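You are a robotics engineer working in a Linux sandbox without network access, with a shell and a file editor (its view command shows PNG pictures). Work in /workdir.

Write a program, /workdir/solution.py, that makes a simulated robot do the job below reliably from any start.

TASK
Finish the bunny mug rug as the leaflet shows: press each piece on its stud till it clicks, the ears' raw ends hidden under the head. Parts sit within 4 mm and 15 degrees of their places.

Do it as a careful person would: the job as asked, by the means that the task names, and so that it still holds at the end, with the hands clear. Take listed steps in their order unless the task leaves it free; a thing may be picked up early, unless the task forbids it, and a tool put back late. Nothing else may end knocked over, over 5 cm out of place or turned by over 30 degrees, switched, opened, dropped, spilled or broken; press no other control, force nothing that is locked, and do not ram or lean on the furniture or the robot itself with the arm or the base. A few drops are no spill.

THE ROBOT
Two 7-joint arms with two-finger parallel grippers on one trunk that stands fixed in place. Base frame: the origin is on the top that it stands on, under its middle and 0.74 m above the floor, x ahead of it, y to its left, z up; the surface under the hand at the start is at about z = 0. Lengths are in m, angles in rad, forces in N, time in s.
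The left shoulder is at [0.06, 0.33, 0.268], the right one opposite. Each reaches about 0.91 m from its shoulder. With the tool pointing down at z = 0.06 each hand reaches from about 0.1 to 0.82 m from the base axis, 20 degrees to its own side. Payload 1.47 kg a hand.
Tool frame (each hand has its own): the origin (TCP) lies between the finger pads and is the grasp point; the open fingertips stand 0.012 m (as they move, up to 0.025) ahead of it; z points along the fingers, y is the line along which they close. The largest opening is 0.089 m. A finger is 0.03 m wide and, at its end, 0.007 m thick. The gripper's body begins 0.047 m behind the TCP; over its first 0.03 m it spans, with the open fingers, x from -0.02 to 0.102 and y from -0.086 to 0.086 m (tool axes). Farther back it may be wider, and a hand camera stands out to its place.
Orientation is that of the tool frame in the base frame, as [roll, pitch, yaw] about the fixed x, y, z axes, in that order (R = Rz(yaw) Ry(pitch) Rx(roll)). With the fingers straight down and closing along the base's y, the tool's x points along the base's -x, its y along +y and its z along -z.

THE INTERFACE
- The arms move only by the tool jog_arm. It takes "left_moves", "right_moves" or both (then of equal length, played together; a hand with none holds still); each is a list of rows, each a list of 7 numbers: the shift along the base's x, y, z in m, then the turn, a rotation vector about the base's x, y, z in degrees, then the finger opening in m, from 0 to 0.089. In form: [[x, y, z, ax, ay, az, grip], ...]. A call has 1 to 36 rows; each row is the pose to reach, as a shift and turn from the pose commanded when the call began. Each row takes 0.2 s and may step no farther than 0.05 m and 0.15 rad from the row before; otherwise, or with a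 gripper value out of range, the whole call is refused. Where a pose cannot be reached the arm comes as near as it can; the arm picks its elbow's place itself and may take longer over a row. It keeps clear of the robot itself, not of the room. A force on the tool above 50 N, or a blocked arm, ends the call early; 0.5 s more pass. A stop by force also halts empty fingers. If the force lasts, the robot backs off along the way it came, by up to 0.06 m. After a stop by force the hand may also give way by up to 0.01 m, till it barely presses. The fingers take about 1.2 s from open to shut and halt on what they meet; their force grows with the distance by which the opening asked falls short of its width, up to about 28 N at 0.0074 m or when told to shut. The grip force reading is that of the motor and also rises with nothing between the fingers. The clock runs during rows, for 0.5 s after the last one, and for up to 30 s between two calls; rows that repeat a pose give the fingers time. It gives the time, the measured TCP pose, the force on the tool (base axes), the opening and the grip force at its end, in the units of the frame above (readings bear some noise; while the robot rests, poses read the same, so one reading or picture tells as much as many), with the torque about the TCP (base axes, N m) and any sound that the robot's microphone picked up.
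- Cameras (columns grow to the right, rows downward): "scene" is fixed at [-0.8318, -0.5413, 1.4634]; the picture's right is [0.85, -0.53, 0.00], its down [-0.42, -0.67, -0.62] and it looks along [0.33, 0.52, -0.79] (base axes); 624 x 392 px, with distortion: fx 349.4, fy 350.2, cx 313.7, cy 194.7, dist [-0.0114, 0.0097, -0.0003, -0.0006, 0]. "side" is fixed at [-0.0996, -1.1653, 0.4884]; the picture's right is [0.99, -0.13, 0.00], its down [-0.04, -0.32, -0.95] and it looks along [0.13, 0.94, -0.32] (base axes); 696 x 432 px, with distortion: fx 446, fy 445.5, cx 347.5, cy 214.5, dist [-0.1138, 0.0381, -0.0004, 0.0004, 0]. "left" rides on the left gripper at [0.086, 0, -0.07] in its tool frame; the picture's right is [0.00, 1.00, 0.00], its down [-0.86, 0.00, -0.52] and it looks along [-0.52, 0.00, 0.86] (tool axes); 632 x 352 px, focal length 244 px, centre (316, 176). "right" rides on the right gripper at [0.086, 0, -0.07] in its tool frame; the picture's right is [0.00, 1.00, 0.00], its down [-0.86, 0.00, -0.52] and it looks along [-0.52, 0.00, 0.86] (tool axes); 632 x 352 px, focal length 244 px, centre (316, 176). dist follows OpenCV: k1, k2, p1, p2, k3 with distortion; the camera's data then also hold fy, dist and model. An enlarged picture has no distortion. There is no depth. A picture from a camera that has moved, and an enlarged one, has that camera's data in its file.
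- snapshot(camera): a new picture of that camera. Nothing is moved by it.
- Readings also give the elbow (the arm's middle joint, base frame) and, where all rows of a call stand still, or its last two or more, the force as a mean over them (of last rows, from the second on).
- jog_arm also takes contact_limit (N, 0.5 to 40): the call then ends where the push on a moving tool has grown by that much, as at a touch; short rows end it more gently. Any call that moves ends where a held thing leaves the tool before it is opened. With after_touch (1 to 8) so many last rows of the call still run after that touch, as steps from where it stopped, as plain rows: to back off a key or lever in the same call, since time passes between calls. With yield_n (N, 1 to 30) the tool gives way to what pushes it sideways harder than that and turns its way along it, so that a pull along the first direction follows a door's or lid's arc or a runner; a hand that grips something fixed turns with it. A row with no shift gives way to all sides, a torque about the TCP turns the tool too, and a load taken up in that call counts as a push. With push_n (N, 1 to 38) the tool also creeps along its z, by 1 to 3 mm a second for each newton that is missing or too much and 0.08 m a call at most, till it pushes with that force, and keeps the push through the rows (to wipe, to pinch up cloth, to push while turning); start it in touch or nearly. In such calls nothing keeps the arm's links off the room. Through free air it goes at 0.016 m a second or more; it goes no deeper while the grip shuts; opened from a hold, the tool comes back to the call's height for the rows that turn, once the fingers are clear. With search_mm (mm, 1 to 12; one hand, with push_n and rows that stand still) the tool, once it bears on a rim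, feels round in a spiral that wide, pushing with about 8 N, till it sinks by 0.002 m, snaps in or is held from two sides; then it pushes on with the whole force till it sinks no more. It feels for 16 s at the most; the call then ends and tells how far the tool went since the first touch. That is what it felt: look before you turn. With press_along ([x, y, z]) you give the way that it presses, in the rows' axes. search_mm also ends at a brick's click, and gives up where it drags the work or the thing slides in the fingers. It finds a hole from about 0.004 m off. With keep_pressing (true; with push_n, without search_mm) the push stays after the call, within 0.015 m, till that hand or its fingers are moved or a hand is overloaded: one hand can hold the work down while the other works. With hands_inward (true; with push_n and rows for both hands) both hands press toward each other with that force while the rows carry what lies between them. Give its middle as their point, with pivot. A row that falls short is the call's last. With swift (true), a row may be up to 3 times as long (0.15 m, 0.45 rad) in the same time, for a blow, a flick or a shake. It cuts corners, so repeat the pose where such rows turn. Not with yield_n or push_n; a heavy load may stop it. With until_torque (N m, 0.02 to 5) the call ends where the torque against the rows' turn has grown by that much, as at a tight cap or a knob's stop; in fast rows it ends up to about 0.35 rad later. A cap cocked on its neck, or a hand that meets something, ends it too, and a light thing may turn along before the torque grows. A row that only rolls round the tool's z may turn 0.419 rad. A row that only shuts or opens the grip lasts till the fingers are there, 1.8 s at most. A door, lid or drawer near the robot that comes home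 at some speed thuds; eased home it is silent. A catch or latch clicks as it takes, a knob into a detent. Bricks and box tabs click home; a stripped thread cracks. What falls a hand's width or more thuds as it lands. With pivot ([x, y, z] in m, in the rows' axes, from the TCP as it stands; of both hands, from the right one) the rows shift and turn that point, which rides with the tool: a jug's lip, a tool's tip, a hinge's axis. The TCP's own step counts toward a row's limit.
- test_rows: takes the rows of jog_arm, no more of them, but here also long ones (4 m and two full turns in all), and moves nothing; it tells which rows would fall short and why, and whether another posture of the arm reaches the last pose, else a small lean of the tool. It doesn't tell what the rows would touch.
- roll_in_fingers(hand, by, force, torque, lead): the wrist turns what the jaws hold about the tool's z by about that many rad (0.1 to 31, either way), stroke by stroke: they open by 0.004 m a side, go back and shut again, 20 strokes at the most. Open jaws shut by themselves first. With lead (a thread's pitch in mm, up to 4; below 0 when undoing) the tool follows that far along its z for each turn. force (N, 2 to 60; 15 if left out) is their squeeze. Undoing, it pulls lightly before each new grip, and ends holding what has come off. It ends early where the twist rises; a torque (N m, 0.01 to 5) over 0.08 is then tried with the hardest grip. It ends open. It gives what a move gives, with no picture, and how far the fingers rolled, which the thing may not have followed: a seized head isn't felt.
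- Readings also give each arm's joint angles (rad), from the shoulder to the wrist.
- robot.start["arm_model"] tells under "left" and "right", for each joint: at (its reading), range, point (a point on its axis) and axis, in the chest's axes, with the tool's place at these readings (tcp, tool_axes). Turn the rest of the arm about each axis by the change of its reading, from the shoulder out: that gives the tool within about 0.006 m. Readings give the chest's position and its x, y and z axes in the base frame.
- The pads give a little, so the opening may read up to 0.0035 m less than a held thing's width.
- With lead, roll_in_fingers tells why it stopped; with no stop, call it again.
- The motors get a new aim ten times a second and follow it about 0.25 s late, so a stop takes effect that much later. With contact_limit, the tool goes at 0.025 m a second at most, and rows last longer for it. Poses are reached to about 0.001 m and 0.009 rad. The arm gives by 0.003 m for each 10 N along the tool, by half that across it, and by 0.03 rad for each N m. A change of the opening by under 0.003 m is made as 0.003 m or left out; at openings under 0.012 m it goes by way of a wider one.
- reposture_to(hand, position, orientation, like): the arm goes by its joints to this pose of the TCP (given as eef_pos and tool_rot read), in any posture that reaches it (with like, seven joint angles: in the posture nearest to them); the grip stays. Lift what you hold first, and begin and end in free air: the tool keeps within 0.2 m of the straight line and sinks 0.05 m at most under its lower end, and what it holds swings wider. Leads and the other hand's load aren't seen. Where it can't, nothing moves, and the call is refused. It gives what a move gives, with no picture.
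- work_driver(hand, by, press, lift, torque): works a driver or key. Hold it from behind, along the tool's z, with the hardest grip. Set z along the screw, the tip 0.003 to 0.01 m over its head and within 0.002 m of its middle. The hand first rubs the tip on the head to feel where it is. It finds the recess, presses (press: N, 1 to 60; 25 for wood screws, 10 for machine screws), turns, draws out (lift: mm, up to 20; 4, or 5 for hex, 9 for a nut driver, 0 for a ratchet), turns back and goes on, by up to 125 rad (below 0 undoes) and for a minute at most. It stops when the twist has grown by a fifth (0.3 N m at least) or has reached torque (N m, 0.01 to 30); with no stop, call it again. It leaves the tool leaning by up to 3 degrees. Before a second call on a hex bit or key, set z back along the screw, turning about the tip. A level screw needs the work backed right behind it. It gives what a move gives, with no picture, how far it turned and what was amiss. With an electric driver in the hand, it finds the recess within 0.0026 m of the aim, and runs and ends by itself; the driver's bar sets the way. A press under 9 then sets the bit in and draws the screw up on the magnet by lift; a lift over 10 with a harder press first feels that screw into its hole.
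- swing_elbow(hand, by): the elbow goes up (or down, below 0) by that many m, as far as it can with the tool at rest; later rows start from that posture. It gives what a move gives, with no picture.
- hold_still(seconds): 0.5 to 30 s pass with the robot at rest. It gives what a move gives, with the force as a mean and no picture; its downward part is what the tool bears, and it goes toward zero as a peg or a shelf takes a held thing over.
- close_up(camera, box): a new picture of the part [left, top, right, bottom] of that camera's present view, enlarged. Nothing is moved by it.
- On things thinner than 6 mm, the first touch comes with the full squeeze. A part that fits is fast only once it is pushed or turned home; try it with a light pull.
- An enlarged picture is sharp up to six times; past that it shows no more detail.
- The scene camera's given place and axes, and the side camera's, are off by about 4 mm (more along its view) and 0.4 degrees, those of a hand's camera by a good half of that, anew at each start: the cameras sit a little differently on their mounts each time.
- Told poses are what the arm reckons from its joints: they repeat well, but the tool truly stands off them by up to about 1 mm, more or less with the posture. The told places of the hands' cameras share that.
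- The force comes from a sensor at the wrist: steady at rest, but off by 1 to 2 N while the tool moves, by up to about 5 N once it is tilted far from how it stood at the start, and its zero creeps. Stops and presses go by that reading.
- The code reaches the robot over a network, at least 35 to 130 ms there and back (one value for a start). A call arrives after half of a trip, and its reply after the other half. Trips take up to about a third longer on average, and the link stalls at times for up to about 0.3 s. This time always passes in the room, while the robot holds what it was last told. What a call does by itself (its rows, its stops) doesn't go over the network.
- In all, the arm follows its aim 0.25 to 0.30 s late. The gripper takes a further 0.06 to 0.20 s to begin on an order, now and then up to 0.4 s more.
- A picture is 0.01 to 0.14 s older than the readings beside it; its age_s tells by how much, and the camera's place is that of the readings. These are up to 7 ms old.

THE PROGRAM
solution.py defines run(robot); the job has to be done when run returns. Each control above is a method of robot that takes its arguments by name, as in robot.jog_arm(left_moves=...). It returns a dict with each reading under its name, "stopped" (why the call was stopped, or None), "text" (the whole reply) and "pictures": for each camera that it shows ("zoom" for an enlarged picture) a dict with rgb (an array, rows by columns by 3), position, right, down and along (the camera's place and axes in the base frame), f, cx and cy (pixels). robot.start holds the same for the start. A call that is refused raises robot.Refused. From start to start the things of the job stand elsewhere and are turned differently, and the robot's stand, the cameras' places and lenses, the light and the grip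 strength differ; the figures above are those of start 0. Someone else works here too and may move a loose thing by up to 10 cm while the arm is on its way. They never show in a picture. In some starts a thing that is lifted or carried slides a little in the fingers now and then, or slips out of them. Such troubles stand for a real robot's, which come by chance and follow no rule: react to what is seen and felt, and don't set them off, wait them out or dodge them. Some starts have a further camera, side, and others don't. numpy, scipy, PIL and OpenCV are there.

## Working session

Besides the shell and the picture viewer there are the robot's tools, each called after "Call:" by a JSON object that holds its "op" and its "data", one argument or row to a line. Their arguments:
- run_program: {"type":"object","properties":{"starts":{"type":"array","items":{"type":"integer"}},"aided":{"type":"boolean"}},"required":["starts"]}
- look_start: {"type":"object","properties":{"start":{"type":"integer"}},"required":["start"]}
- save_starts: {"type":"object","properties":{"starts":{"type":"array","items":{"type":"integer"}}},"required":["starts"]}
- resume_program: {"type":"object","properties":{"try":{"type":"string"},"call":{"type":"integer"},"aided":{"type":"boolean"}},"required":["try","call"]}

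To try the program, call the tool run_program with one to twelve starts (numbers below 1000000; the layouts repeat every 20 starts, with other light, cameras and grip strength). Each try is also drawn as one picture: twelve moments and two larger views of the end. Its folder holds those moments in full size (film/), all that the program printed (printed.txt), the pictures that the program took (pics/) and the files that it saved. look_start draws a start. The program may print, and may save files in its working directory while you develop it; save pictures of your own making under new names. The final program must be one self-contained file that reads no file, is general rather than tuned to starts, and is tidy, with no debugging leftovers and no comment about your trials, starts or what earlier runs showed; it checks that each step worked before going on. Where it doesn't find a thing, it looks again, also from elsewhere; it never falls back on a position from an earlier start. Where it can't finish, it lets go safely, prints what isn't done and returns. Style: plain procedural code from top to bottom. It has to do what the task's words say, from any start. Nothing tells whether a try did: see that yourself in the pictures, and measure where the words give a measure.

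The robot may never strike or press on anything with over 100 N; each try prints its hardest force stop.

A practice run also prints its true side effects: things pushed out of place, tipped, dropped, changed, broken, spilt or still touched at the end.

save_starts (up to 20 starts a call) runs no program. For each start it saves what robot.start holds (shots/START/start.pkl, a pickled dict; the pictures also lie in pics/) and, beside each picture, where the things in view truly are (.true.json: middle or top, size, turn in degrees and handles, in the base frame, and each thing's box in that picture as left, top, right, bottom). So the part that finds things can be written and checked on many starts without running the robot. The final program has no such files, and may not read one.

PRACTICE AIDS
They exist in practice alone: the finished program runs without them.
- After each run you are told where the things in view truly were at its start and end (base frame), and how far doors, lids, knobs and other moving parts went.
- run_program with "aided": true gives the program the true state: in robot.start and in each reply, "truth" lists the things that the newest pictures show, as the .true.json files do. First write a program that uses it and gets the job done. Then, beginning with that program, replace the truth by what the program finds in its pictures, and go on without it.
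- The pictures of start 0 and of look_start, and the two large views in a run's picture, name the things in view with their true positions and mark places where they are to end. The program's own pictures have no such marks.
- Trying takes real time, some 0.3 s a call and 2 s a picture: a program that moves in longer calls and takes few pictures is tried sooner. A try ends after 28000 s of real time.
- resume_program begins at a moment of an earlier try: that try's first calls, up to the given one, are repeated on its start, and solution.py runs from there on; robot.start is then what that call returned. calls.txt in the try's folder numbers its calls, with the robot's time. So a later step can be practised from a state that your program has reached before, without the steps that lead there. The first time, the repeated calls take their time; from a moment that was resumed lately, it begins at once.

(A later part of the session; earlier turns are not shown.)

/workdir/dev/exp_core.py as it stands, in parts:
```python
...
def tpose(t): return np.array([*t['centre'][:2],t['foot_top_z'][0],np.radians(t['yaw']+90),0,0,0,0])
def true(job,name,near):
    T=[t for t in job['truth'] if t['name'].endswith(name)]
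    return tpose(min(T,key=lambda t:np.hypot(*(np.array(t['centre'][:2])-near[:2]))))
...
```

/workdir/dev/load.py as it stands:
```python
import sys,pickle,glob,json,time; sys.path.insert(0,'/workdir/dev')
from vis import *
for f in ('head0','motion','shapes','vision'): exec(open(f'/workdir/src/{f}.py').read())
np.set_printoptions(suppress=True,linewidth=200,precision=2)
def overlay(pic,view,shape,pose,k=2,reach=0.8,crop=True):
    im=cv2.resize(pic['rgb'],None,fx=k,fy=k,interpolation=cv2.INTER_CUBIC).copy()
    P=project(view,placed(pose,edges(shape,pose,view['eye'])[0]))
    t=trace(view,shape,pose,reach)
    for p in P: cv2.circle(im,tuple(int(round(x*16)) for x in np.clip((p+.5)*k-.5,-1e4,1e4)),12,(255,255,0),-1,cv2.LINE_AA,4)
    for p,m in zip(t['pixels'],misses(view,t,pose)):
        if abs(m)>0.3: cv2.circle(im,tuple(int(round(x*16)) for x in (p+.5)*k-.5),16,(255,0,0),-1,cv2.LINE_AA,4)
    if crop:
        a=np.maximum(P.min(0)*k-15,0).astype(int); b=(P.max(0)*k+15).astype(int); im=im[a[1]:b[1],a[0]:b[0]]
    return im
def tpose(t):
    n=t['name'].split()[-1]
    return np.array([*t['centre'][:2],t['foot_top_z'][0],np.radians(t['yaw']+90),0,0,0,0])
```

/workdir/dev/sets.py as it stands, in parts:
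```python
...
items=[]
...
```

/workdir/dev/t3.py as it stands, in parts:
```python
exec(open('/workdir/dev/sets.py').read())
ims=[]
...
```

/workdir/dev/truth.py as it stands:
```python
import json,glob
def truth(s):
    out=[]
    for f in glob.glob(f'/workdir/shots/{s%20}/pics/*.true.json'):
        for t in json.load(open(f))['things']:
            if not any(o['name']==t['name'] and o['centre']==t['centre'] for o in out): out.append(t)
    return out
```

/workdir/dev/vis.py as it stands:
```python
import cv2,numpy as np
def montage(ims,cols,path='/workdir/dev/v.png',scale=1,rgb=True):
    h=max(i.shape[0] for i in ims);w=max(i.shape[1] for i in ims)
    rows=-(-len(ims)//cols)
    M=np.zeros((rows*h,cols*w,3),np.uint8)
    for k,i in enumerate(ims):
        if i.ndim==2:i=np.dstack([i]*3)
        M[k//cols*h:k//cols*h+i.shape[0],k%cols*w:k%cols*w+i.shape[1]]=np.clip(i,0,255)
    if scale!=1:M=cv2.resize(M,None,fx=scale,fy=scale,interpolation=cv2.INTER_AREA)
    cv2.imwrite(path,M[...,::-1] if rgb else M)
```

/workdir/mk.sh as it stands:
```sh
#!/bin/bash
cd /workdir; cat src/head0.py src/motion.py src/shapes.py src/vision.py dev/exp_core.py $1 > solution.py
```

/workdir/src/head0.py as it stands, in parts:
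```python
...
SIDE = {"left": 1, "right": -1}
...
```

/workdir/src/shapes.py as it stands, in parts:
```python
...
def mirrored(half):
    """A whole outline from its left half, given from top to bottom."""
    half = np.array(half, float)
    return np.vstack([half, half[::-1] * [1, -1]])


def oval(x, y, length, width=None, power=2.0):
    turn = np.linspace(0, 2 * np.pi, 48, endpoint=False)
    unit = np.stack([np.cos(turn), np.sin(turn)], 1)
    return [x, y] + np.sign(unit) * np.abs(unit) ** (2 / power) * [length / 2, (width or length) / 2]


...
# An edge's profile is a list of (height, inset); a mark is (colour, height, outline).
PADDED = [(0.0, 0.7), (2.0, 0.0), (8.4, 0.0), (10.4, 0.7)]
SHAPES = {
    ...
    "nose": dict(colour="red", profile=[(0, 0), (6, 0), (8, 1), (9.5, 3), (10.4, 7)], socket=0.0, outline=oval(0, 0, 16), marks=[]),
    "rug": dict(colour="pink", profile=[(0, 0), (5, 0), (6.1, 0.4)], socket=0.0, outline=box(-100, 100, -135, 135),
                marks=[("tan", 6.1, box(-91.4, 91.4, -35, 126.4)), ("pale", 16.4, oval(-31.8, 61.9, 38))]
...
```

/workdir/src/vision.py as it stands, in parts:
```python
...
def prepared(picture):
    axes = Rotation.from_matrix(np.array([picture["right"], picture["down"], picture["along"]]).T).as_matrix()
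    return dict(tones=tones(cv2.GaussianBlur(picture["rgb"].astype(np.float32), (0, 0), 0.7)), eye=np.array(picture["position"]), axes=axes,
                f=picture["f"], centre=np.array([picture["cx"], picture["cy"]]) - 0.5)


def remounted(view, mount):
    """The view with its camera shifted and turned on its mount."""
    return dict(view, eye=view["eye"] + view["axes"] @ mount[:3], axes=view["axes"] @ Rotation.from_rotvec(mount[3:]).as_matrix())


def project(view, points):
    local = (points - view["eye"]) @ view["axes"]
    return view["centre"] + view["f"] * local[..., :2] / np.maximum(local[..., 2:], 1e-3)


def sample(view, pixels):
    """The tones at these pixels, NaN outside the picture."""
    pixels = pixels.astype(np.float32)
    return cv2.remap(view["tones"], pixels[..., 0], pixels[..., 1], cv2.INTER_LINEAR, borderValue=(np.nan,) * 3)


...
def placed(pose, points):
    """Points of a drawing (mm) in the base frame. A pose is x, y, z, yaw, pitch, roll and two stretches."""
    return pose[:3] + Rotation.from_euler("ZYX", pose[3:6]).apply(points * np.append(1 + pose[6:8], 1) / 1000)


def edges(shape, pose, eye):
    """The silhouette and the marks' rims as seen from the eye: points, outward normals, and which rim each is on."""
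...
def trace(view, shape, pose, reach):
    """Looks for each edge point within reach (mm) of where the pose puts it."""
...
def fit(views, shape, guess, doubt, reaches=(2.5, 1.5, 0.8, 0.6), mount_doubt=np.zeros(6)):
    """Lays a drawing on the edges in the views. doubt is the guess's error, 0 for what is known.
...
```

View /workdir/dev/v.png

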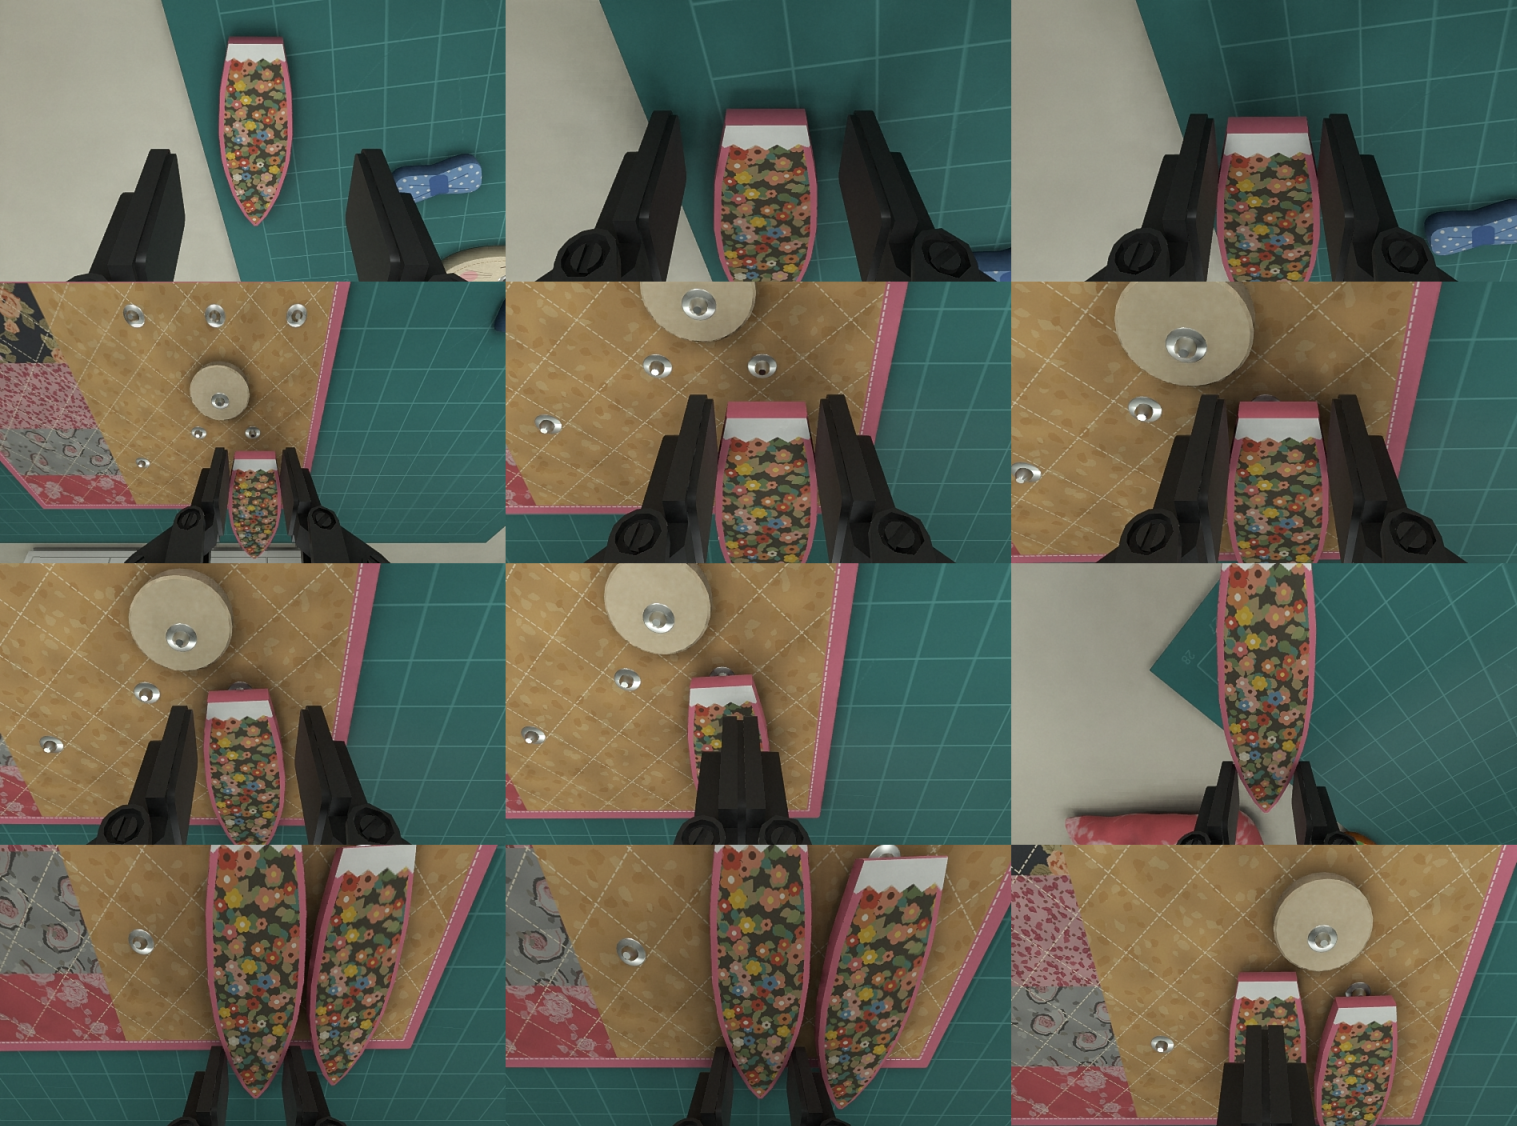

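```bash
cd /workdir; cat > dev/refine.py <<'E'
exec(open('/workdir/dev/sets.py').read())
from scipy.spatial import cKDTree
for f in ('015_start0','016_start0','017_start0'):
    for d in pickle.load(open(f'runs/{f}/data.pkl','rb')):
        w=d['tag'].split()
        if w[0] in('pre','at') and not (f=='016_start0'):
            v=remounted(prepared(d['pic']),d['mount']); T=[t for t in d['truth'] if t['name'].endswith(w[1])]
            items.append((w[1],d['pic'],v,min(T,key=lambda t:np.linalg.norm(t['centre']-d['tool'][0]))))
def prof(x): return [(0,x[0]),(x[1],0),(x[3]-x[1],0),(x[3],x[2])]
B={}
B['ear']=([.7,2,.7,10.4, 60.3,-60,0.7,6.8,10.6,13.8,17.3,18.7,19.5,19.2,17.8,14.5,12.4, -52,-54,6.6],lambda x:dict(profile=prof(x),outline=mirrored(zip_([x[4],51.6,43,33.7,17.6,8.9,-7.2,-16.5,-33.8,-51.2,x[5]],x[6:17])),
   marks=[('pale',x[3],mirrored([(x[17],.01),(x[18],x[19]/2),(x[17],x[19]),(x[18],1.5*x[19]),(x[17],2*x[19]),(x[5]+x[2],x[16]-x[2])]))]))
B['head']=([.7,2,.7,10.4, 60,90,2.3,-9.2,26.8,12,7.7,19,-7.2,11.3,0.5],lambda x:dict(profile=prof(x),outline=oval(0,0,x[4],x[5],x[6]),marks=[('pink',x[3],oval(x[7],s*x[8],x[9])) for s in(-1,1)]+[('steel',x[3]+x[14],oval(a,b,x[13])) for a,b in((x[10],x[11]),(x[10],-x[11]),(x[12],0))]))
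B['paw']=([.7,2,.7,10.4, 34,30,2.15,-4,12,8.9,5.1,8,5.7],lambda x:dict(profile=prof(x),outline=oval(0,0,x[4],x[5],x[6]),marks=[('pink',x[3],oval(x[7],0,x[8]))]+[('pink',x[3],oval(a,b,x[12])) for a,b in((x[9],0),(x[10],x[11]),(x[10],-x[11]))]))
B['carrot']=([.7,2,.7,10.4, 36.3,-36,1.9,6.8,11.4,12.3,11.4,9.1,4.9,1.2,17.9,21.6,3.95],lambda x:dict(profile=prof(x),outline=mirrored(zip_([x[4],34,26.7,17,5.2,-10.2,-26.8,x[5]],x[6:14])),
   marks=[('green',x[3],mirrored([(x[4]-x[2],x[6]),(34-.75*x[2],x[7]-.7*x[2]),(26.7,x[8]-x[2]),(x[15]-.6,2.82*x[16]),(x[14],2*x[16]),(x[15],x[16]),(x[14],.01)]))]))
def bow(x):
    h=[(x[4],.01),(x[5],10.5),(x[6],16.5),(x[7],19.8),(8.1,x[8]),(5,x[9])]
    return dict(profile=prof(x),outline=mirrored(h+[(-a,b) for a,b in h[::-1]]),marks=[('navy',x[3],oval(0,0,x[10],x[11],8))])
B['bow']=([.7,2,.7,10.4, 7.9,10.6,11.5,10.9,22.7,23.7,15,10],bow)
for n,r in(('eye',14),('nose',16)): B[n]=([.3,7.5,1.0,9,3,10.2,r],lambda x:dict(profile=[(0,x[0]),(1,0),(x[1],0),(x[3],x[2]),(x[5],x[4])],outline=oval(0,0,x[6]),marks=[]))
zip_=lambda a,b:list(zip(a,b))
def refine(n,data,rounds=2):
    x0=np.array(B[n][0],float);x=x0.copy();make=B[n][1];rnd=n in('eye','nose')
    poses=[g.copy() for v,g,dbt in data]
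    for it in range(rounds):
        S=make(x);T=[]
        for i,(v,g,dbt) in enumerate(data):
            poses[i],q,_=fit([v],S,poses[i] if it else g,dbt); T.append(trace(v,S,poses[i],1.0))
        def one(S,i,p):
            v=data[i][0];t=T[i];P,N,R=edges(S,p,v['eye']); uv=project(v,placed(p,P)); out=np.zeros(len(t['rims']))
            for k in np.unique(t['rims']):
                m=t['rims']==k; j=cKDTree(P[R==k][:,:2]).query(t['points'][m][:,:2])[1]
                out[m]=((t['pixels'][m]-uv[R==k][j])*t['across'][m]).sum(1)
            return out*t['weight']
        N=len(x)
        def f(y):
            S=make(y[:N]);out=[(y[:N]-x0)*0.4]
            for i,(v,g,dbt) in enumerate(data):
                u=y[N+8*i:N+8*i+8]; p=poses[i]+u*dbt
                out+= [one(S,i,p),(p-g)/np.where(dbt>0,dbt,1)*0.3,u*1e-3]
            return np.concatenate(out)
        from scipy.sparse import lil_matrix
        y0=np.append(x,np.zeros(8*len(data)));sp=lil_matrix((len(f(y0)),len(y0)));sp[:,:N]=1;r=N
        for i,t in enumerate(T): m=len(t['rims'])+16;sp[r:r+m,N+8*i:N+8*i+8]=1;r+=m
        o=least_squares(f,y0,loss='cauchy',f_scale=0.15,jac_sparsity=sp,max_nfev=15,diff_step=None);x=o.x[:N]
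        poses=[p+o.x[N+8*i:N+8*i+8]*data[i][2] for i,p in enumerate(poses)]
    print(n,len(data),x,'res',np.median(abs(o.fun)).round(3),'dz',np.array([(p-d[1])[2]*1000 for p,d in zip(poses,data)]))
    return x
if __name__=='__main__':
  for n in B:
    data=[(v,tpose(t),np.array([.003,.003,.0007+t['tilt']/3000,.05*(n not in('eye','nose')),*[0.003+t['tilt']/60]*2,0,0])) for k,pic,v,t in items if k==n]
    refine(n,data)
E
time python dev/refine.py; python - <<'E'
import sys; sys.path.insert(0,'/workdir/dev')
from truth import *
for t in truth(0): print({k:v for k,v in t.items() if k in('name','size','foot_top_z','centre')})
E
```

```text
ear 7 [  0.71   1.93   0.65  10.38  60.33 -60.17   0.75   6.81  10.4   13.77  17.35  18.71  19.5   19.1   17.86  14.66  12.53 -51.85 -53.85   6.72] res 0.056 dz [ 0.73  0.78  0.46  0.86 -1.18  0.37 -0.69]
head 5 [ 0.54  2.04  0.96 10.42 59.71 89.96  2.29 -9.1  26.99 12.12  7.91 19.01 -7.1  11.32  0.55] res 0.071 dz [-1.83 -1.75 -1.48 -1.26 -1.36]
paw 3 [ 0.68  1.97  0.97 10.43 33.86 29.98  2.18 -3.96 12.    8.98  5.16  8.06  5.56] res 0.053 dz [-0.65 -0.57 -0.08]
carrot 2 [  0.71   1.97   0.57  10.46  36.23 -36.03   1.91   7.06  11.61  12.42  11.41   9.04   4.89   1.21  17.77  21.47   3.98] res 0.051 dz [2.68 1.63]
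bow 4 [ 0.97  1.95  0.73 10.3   7.77 10.51 11.48 10.91 22.78 23.66 15.   10.1 ] res 0.057 dz [-0.1   0.03 -0.11 -0.73]
eye 2 [ 0.27  7.47  1.    9.    3.   10.2  13.44] res 0.022 dz [-0.35 -0.16]
nose 4 [ 0.52  7.5   1.13  8.85  3.   10.2  15.53] res 0.031 dz [-0.46 -0.12 -0.16 -0.33]
{'name': 'padded floral ear', 'centre': [0.347, 0.319, 0.008], 'size': [0.039, 0.122, 0.01], 'foot_top_z': [0.003, 0.013]}
{'name': 'padded floral ear', 'centre': [0.25, -0.36, 0.008], 'size': [0.039, 0.122, 0.01], 'foot_top_z': [0.003, 0.013]}
{'name': 'felt paw', 'centre': [0.237, 0.078, 0.008], 'size': [0.03, 0.034, 0.01], 'foot_top_z': [0.003, 0.014]}
{'name': 'felt paw', 'centre': [0.244, -0.227, 0.008], 'size': [0.03, 0.034, 0.01], 'foot_top_z': [0.003, 0.014]}
{'name': 'dotted bow', 'centre': [0.306, 0.221, 0.008], 'size': [0.048, 0.023, 0.01], 'foot_top_z': [0.003, 0.014]}
{'name': 'felt carrot', 'centre': [0.454, -0.411, 0.008], 'size': [0.025, 0.073, 0.01], 'foot_top_z': [0.0, 0.017]}
{'name': 'felt bunny head', 'centre': [0.205, 0.17, 0.01], 'size': [0.09, 0.06, 0.014], 'foot_top_z': [0.003, 0.018]}
{'name': 'button eye', 'centre': [0.503, -0.267, 0.008], 'size': [0.014, 0.014, 0.01], 'foot_top_z': [0.003, 0.013]}
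{'name': 'button eye', 'centre': [0.199, -0.085, 0.008], 'size': [0.014, 0.014, 0.01], 'foot_top_z': [0.003, 0.013]}
{'name': 'button nose', 'centre': [0.517, -0.371, 0.008], 'size': [0.016, 0.016, 0.01], 'foot_top_z': [0.003, 0.013]}
{'name': 'bunny mug rug', 'centre': [0.387, -0.03, 0.014], 'size': [0.27, 0.2, 0.022], 'foot_top_z': [0.003, 0.025]}
{'name': 'leaflet', 'centre': [0.677, -0.03, 0.133], 'size': [0.42, 0.193, 0.265], 'foot_top_z': [0.0, 0.265]}
{'name': 'teal class mat', 'centre': [0.382, -0.03, 0.002], 'size': [0.76, 0.37, 0.003], 'foot_top_z': [0.0, 0.003]}
real	0m18.699s
user	0m19.253s
sys	0m0.355s
```

```bash
cd /workdir; python - <<'E'
s=open('src/shapes.py').read()
a=s.index('PADDED = ');b=s.index('    "rug": dict')
s=s[:a]+'''PADDED = [(0.0, 0.7), (2.0, 0.0), (8.4, 0.0), (10.4, 0.8)]
DOMED = [(0.0, 0.4), (1.0, 0.0), (7.5, 0.0), (8.9, 1.1), (10.2, 3.0)]
SHAPES = {
    "ear": dict(colour="pink", profile=PADDED, socket=-50.5, outline=mirrored(
        [(60.3, 0.75), (51.6, 6.8), (43, 10.4), (33.7, 13.8), (17.6, 17.3), (8.9, 18.7), (-7.2, 19.5), (-16.5, 19.1), (-33.8, 17.8),
         (-51.2, 14.6), (-60.2, 12.5)]),
        marks=[("pale", 10.4, mirrored([(-51.85, 0.01), (-53.85, 3.35), (-51.85, 6.7), (-53.85, 10.1), (-51.85, 13.4), (-59.5, 11.9)]))]),
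    "head": dict(colour="pale", profile=PADDED, socket=0.0, outline=oval(0, 0, 59.2, 89.2, 2.3),
                 marks=[("pink", 10.4, oval(-9.0, y, 12)) for y in (-26.7, 26.7)]
                 + [("steel", 10.9, oval(x, y, 11.2)) for x, y in ((7.85, 18.85), (7.85, -18.85), (-7.05, 0))]),
    "paw": dict(colour="pale", profile=PADDED, socket=0.0, outline=oval(0, 0, 33.7, 29.8, 2.18),
                marks=[("pink", 10.4, oval(-3.95, 0, 11.95))] + [("pink", 10.4, oval(x, y, 5.55)) for x, y in ((8.95, 0), (5.15, 8.03), (5.15, -8.03))]),
    "carrot": dict(colour="orange", profile=PADDED, socket=4.5, outline=mirrored(
        [(36.2, 1.9), (34.0, 7.0), (26.7, 11.6), (17.0, 12.4), (5.2, 11.4), (-10.2, 9.0), (-26.8, 4.9), (-36.0, 1.2)]),
        marks=[("green", 10.4, mirrored([(35.6, 1.9), (33.6, 6.6), (26.7, 11.0), (20.9, 11.2), (17.8, 7.95), (21.5, 4.0), (17.8, 0.01)]))]),
    "bow": dict(colour="blue", profile=PADDED, socket=0.0, outline=mirrored(
        [(7.8, 0.01), (10.5, 10.5), (11.5, 16.5), (10.9, 19.8), (8.1, 22.8), (5.0, 23.7), (-5.0, 23.7), (-8.1, 22.8), (-10.9, 19.8),
         (-11.5, 16.5), (-10.5, 10.5), (-7.8, 0.01)]),
        marks=[("navy", 10.4, oval(0, 0, 15, 10.1, 8))]),
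    "eye": dict(colour="black", profile=DOMED, socket=0.0, outline=oval(0, 0, 13.5), marks=[]),
    "nose": dict(colour="red", profile=DOMED, socket=0.0, outline=oval(0, 0, 15.5), marks=[]),
'''+s[b:]
open('src/shapes.py','w').write(s)
E
cat > dev/col.py <<'E'
exec(open('/workdir/dev/load.py').read())
from truth import truth
PTS={'rug':{'bind':[(u,v,6) for u in(-96,96) for v in range(-120,121,20)]+[(u,v,6) for v in(-131,131) for u in range(-80,81,20)],'tan':[(u,v,6) for u in(60,70,80,-50) for v in(-20,0,20,110)],'pad':[(-42,v,16) for v in(55,62,69)],'mat':[(u,v,0) for u in(-120,120) for v in range(-120,121,20)]},
'ear':{'rim':[(-7,18.3,10),(-7,-18.3,10),(9,17.5,10),(9,-17.5,10)],'white':[(-56.5,v,10) for v in(-6,0,6)]},'head':{'hcream':[(18,0,10),(0,38,10),(0,-38,10),(-20,15,10)],'cheek':[(-9,27,10),(-9,-27,10)]},
'paw':{'pcream':[(-5,11,10),(-5,-11,10),(-13,0,10)],'pawpad':[(-4,0,10)]},'carrot':{'orange':[(u,0,10) for u in(-10,0,10)],'green':[(28,0,10)]},'bow':{'blue':[(u,v,10) for u in(-3,0,3) for v in(-18,-14,14,18)],'navy':[(0,0,10)]},'eye':{'black':[(0,0,7),(2,0,7),(0,2,7),(-2,0,7)]},'nose':{'red':[(0,0,8)]}}
R={};pics=[]
for s in range(20):
    st=pickle.load(open(f'shots/{s}/start.pkl','rb'))
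    for h in SIDE:
        v=prepared(st['pictures'][h]); T=json.load(open(glob.glob(f'shots/{s}/pics/*_{h}.true.json')[0]))['things']
        t=v['tones']; m=(t[...,0]<-0.35)&(abs(t[...,1])<0.25)
        mat=np.median(t[m],0); R.setdefault('MAT',[]).append(mat); pics.append(st['pictures'][h]['rgb'])
        for th in T:
            n=th['name'].split()[-1]
            if n not in PTS: continue
            p,q,_=fit([v],SHAPES[n],tpose(th),np.array([.003,.003,.001,.02*(n not in('eye','nose')),0,0,0,0]),(5,3,1.5))
            if q[0]<0.5: continue
            for k,P in PTS[n].items():
                c=np.nanmedian(sample(v,project(v,placed(p,np.array(P,float)))[None])[0],0)
                R.setdefault(k,[]).append(np.append(c,c-mat))
for k,a in R.items():
    a=np.array(a);a=a[np.isfinite(a).all(1)];print(k.ljust(7),len(a),'med',np.median(a,0),'p10',np.percentile(a,10,0),'p90',np.percentile(a,90,0))
montage(pics[::2],5,scale=0.45)
E
python dev/col.py 2>/dev/null
```

```text
MAT     40 med [-0.54 -0.03  1.34] p10 [-0.57 -0.06  1.31] p90 [-0.51  0.    1.36]
bind    29 med [0.48 0.12 1.48 1.03 0.15 0.14] p10 [0.44 0.09 1.44 1.   0.14 0.12] p90 [0.53 0.16 1.5  1.06 0.16 0.15]
tan     29 med [ 0.21 -0.39  1.47  0.76 -0.36  0.13] p10 [ 0.18 -0.41  1.43  0.75 -0.37  0.12] p90 [ 0.23 -0.35  1.5   0.77 -0.35  0.14]
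pad     19 med [ 0.08 -0.16  1.57  0.63 -0.14  0.23] p10 [ 0.05 -0.19  1.54  0.63 -0.14  0.21] p90 [ 0.11 -0.12  1.59  0.64 -0.13  0.24]
mat     29 med [-0.54 -0.03  1.35  0.01 -0.    0.  ] p10 [-0.57 -0.05  1.3  -0.   -0.   -0.01] p90 [-0.51  0.    1.37  0.02  0.    0.01]
rim     29 med [0.25 0.03 1.42 0.79 0.06 0.08] p10 [ 0.19 -0.01  1.38  0.72  0.01  0.06] p90 [0.38 0.07 1.45 0.91 0.09 0.1 ]
white   24 med [ 0.01 -0.02  1.6   0.56  0.    0.26] p10 [-0.01 -0.06  1.55  0.55 -0.    0.22] p90 [0.07 0.   1.63 0.58 0.01 0.29]
orange  2 med [ 0.62 -0.75  1.41  1.12 -0.69  0.06] p10 [ 0.61 -0.76  1.39  1.12 -0.7   0.06] p90 [ 0.63 -0.74  1.42  1.13 -0.68  0.07]
green   2 med [-0.42 -0.58  1.37  0.11 -0.54  0.04] p10 [-0.42 -0.6   1.36  0.1  -0.55  0.03] p90 [-0.42 -0.56  1.37  0.13 -0.54  0.04]
red     9 med [0.74 0.18 1.44 1.29 0.23 0.1 ] p10 [0.7  0.16 1.42 1.25 0.21 0.09] p90 [0.82 0.22 1.45 1.34 0.24 0.12]
hcream  8 med [ 0.07 -0.15  1.56  0.62 -0.12  0.21] p10 [ 0.05 -0.2   1.52  0.61 -0.12  0.2 ] p90 [ 0.13 -0.09  1.57  0.63 -0.11  0.23]
cheek   8 med [ 0.26 -0.04  1.53  0.8  -0.01  0.19] p10 [ 0.23 -0.08  1.5   0.8  -0.02  0.18] p90 [ 0.32  0.02  1.55  0.82 -0.01  0.21]
pcream  10 med [ 0.07 -0.13  1.56  0.61 -0.11  0.22] p10 [ 0.05 -0.16  1.54  0.61 -0.12  0.21] p90 [ 0.1  -0.1   1.59  0.62 -0.09  0.24]
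pawpad  10 med [0.45 0.12 1.51 0.99 0.15 0.16] p10 [0.44 0.08 1.48 0.96 0.11 0.15] p90 [0.47 0.16 1.52 1.01 0.16 0.17]
blue    12 med [-0.19  0.19  1.48  0.35  0.21  0.15] p10 [-0.2   0.17  1.45  0.35  0.2   0.13] p90 [-0.18  0.23  1.52  0.36  0.21  0.17]
navy    10 med [-0.31  0.38  1.38  0.24  0.4   0.04] p10 [-0.33  0.36  1.34  0.22  0.39  0.03] p90 [-0.29  0.39  1.42  0.25  0.4   0.06]
black   1 med [ 0.04 -0.02  1.08  0.57  0.   -0.22] p10 [ 0.04 -0.02  1.08  0.57  0.   -0.22] p90 [ 0.04 -0.02  1.08  0.57  0.   -0.22]
```

View /workdir/dev/v.png

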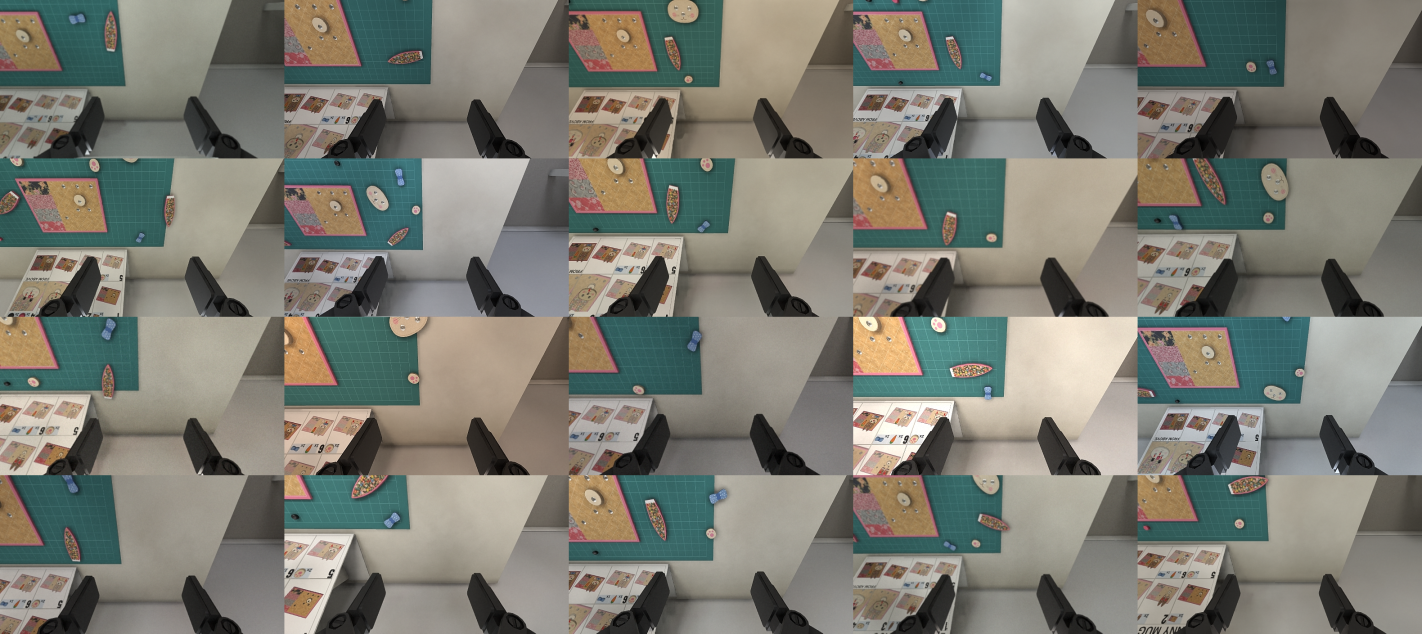

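```bash
cd /workdir; cat mk.sh; cat src/head0.py src/motion.py
```

```text
#!/bin/bash
cd /workdir; cat src/head0.py src/motion.py src/shapes.py src/vision.py dev/exp_core.py $1 > solution.py
import cv2
import numpy as np
from scipy.optimize import least_squares
from scipy.spatial.transform import Rotation
import pickle
SIDE = {"left": 1, "right": -1}
WIDEST = 0.089
CRUISE = 0.11
CAMERA_AT = np.array([0.086, 0.0, -0.07])
CAMERA_AXES = np.array([[0, 1, 0], [-0.8567, 0, -0.5158], [-0.5158, 0, 0.8567]]).T


# ---------------------------------------------------------------- moving the arms

def wrap(angle):
    return (angle + np.pi) % (2 * np.pi) - np.pi


def heading(angle):
    return np.array([np.cos(angle), np.sin(angle), 0.0])


def at_height(point, z):
    return np.array([point[0], point[1], z])


def upright(yaw, lean=0.0):
    """Fingers down, the hand camera looking along yaw; lean turns its view toward the vertical."""
    return Rotation.from_euler("yz", [lean + np.pi, yaw]).as_matrix()


def yaw_and_lean(axes):
    yaw = np.arctan2(-axes[0, 1], axes[1, 1])
    return yaw, np.arctan2(-axes[:, 2] @ heading(yaw), -axes[2, 2])


def tool(job, hand):
    reading = job["reading"]
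    return np.array(reading[hand + "_eef_pos"]), Rotation.from_euler("xyz", reading[hand + "_tool_rot"]).as_matrix()


def posture(job, hand, position, yaw):
    """The distance and bearing of a tool pose from the arm's foot, and the turn of the wrist that it takes."""
    offset = position[:2] - job["foot"][hand]
    bearing = np.arctan2(offset[1], offset[0])
    return np.hypot(*offset), bearing, wrap(yaw - bearing - np.pi)


def tip_reach(opening):
    """How far the fingertips stand ahead of the TCP."""
    return np.sqrt(0.055 ** 2 - (opening / 2 - 0.009) ** 2) - 0.0297


def as_rows(job, hand, poses):
    here, now = tool(job, hand)
    return [[*map(float, point - here), *map(float, Rotation.from_matrix(axes @ now.T).as_rotvec(degrees=True)), job["grip"][hand]]
            for point, axes in poses]


def jog(job, hand, poses, **options):
    """Plays tool poses as rows; tells why it was stopped, if it was."""
    job["reading"] = job["robot"].jog_arm(**{hand + "_moves": as_rows(job, hand, poses)}, **options)
    return job["reading"]["stopped"]


def set_grip(job, hand, opening):
    job["grip"][hand] = float(np.clip(opening, 0.0, WIDEST))
    jog(job, hand, [tool(job, hand)] * 3)
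    return job["reading"][hand + "_width"]


def line(job, hand, start, end, step=0.035):
    """Poses on a straight line, the wrist turning the way that its last joint allows."""
    ends = []
    for point, axes in (start, end):
        yaw, lean = yaw_and_lean(axes)
        _, bearing, wrist = posture(job, hand, point, yaw)
        ends.append(np.array([*point, bearing + wrist + np.pi, lean]))
    change = ends[1] - ends[0]
    count = int(np.ceil(max(np.linalg.norm(change[:3]) / step, np.linalg.norm(change[3:]) / 0.13, 1)))
    return [(between[:3], upright(*between[3:])) for between in np.linspace(*ends, count + 1)[1:]]


def move(job, hand, *stops, step=0.035, **options):
    """Goes straight from stop to stop; tells whether the hand got to the last."""
    stops = [tool(job, hand), *stops]
    poses = [pose for start, end in zip(stops, stops[1:]) for pose in line(job, hand, start, end, step)] + stops[-1:]
    for first in range(0, len(poses), 36):
        if jog(job, hand, poses[first:first + 36], **options):
            return False
    here, now = tool(job, hand)
    return np.linalg.norm(here - stops[-1][0]) < 0.004 and Rotation.from_matrix(stops[-1][1] @ now.T).magnitude() < 0.03


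def raise_elbow(job, hand):
    """The elbow sinks as the hand moves about, and the wrist then runs out of travel."""
    if abs(job["reading"][hand + "_joint angles"][2]) > 0.35:
        try:
            job["reading"] = job["robot"].swing_elbow(hand=hand, by=0.3)
        except job["robot"].Refused:
            pass


def travel(job, hand, position, axes, height=CRUISE):
    """A long move by way of the lane between the arms' feet and the leaflet, where the hand has room to turn."""
    for _ in range(2):
        here, now = tool(job, hand)
        enter, leave = (np.array([np.clip(point[0], 0.30, job["leaflet"] - 0.11), point[1], max(point[2], height)]) for point in (here, position))
        move(job, hand, (at_height(here, enter[2]), now), (enter, now), (leave, axes))
        raise_elbow(job, hand)
        if move(job, hand, (at_height(position, leave[2]), axes), (position, axes)):
            return True
    return False


def park(job, hand):
    """Swings an arm out to its own side, clear of the work and of the other arm."""
    spot = np.append(job["foot"][hand], 0.25) + 0.42 * heading(SIDE[hand] * 1.5)
    if np.linalg.norm(tool(job, hand)[0] - spot) > 0.03:
        travel(job, hand, np.array([0.3, SIDE[hand] * 0.58, 0.25]), upright(np.pi + SIDE[hand] * 0.8))
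        move(job, hand, (spot, upright(np.pi + SIDE[hand] * 1.5)))


def call_up(job, hand):
    """Makes this the working arm: parks the other and brings this one to the lane."""
    park(job, "left" if hand == "right" else "right")
    if abs(tool(job, hand)[0][1]) > 0.7:
        move(job, hand, (np.array([0.3, SIDE[hand] * 0.58, 0.25]), upright(np.pi + SIDE[hand] * 0.8)))
```

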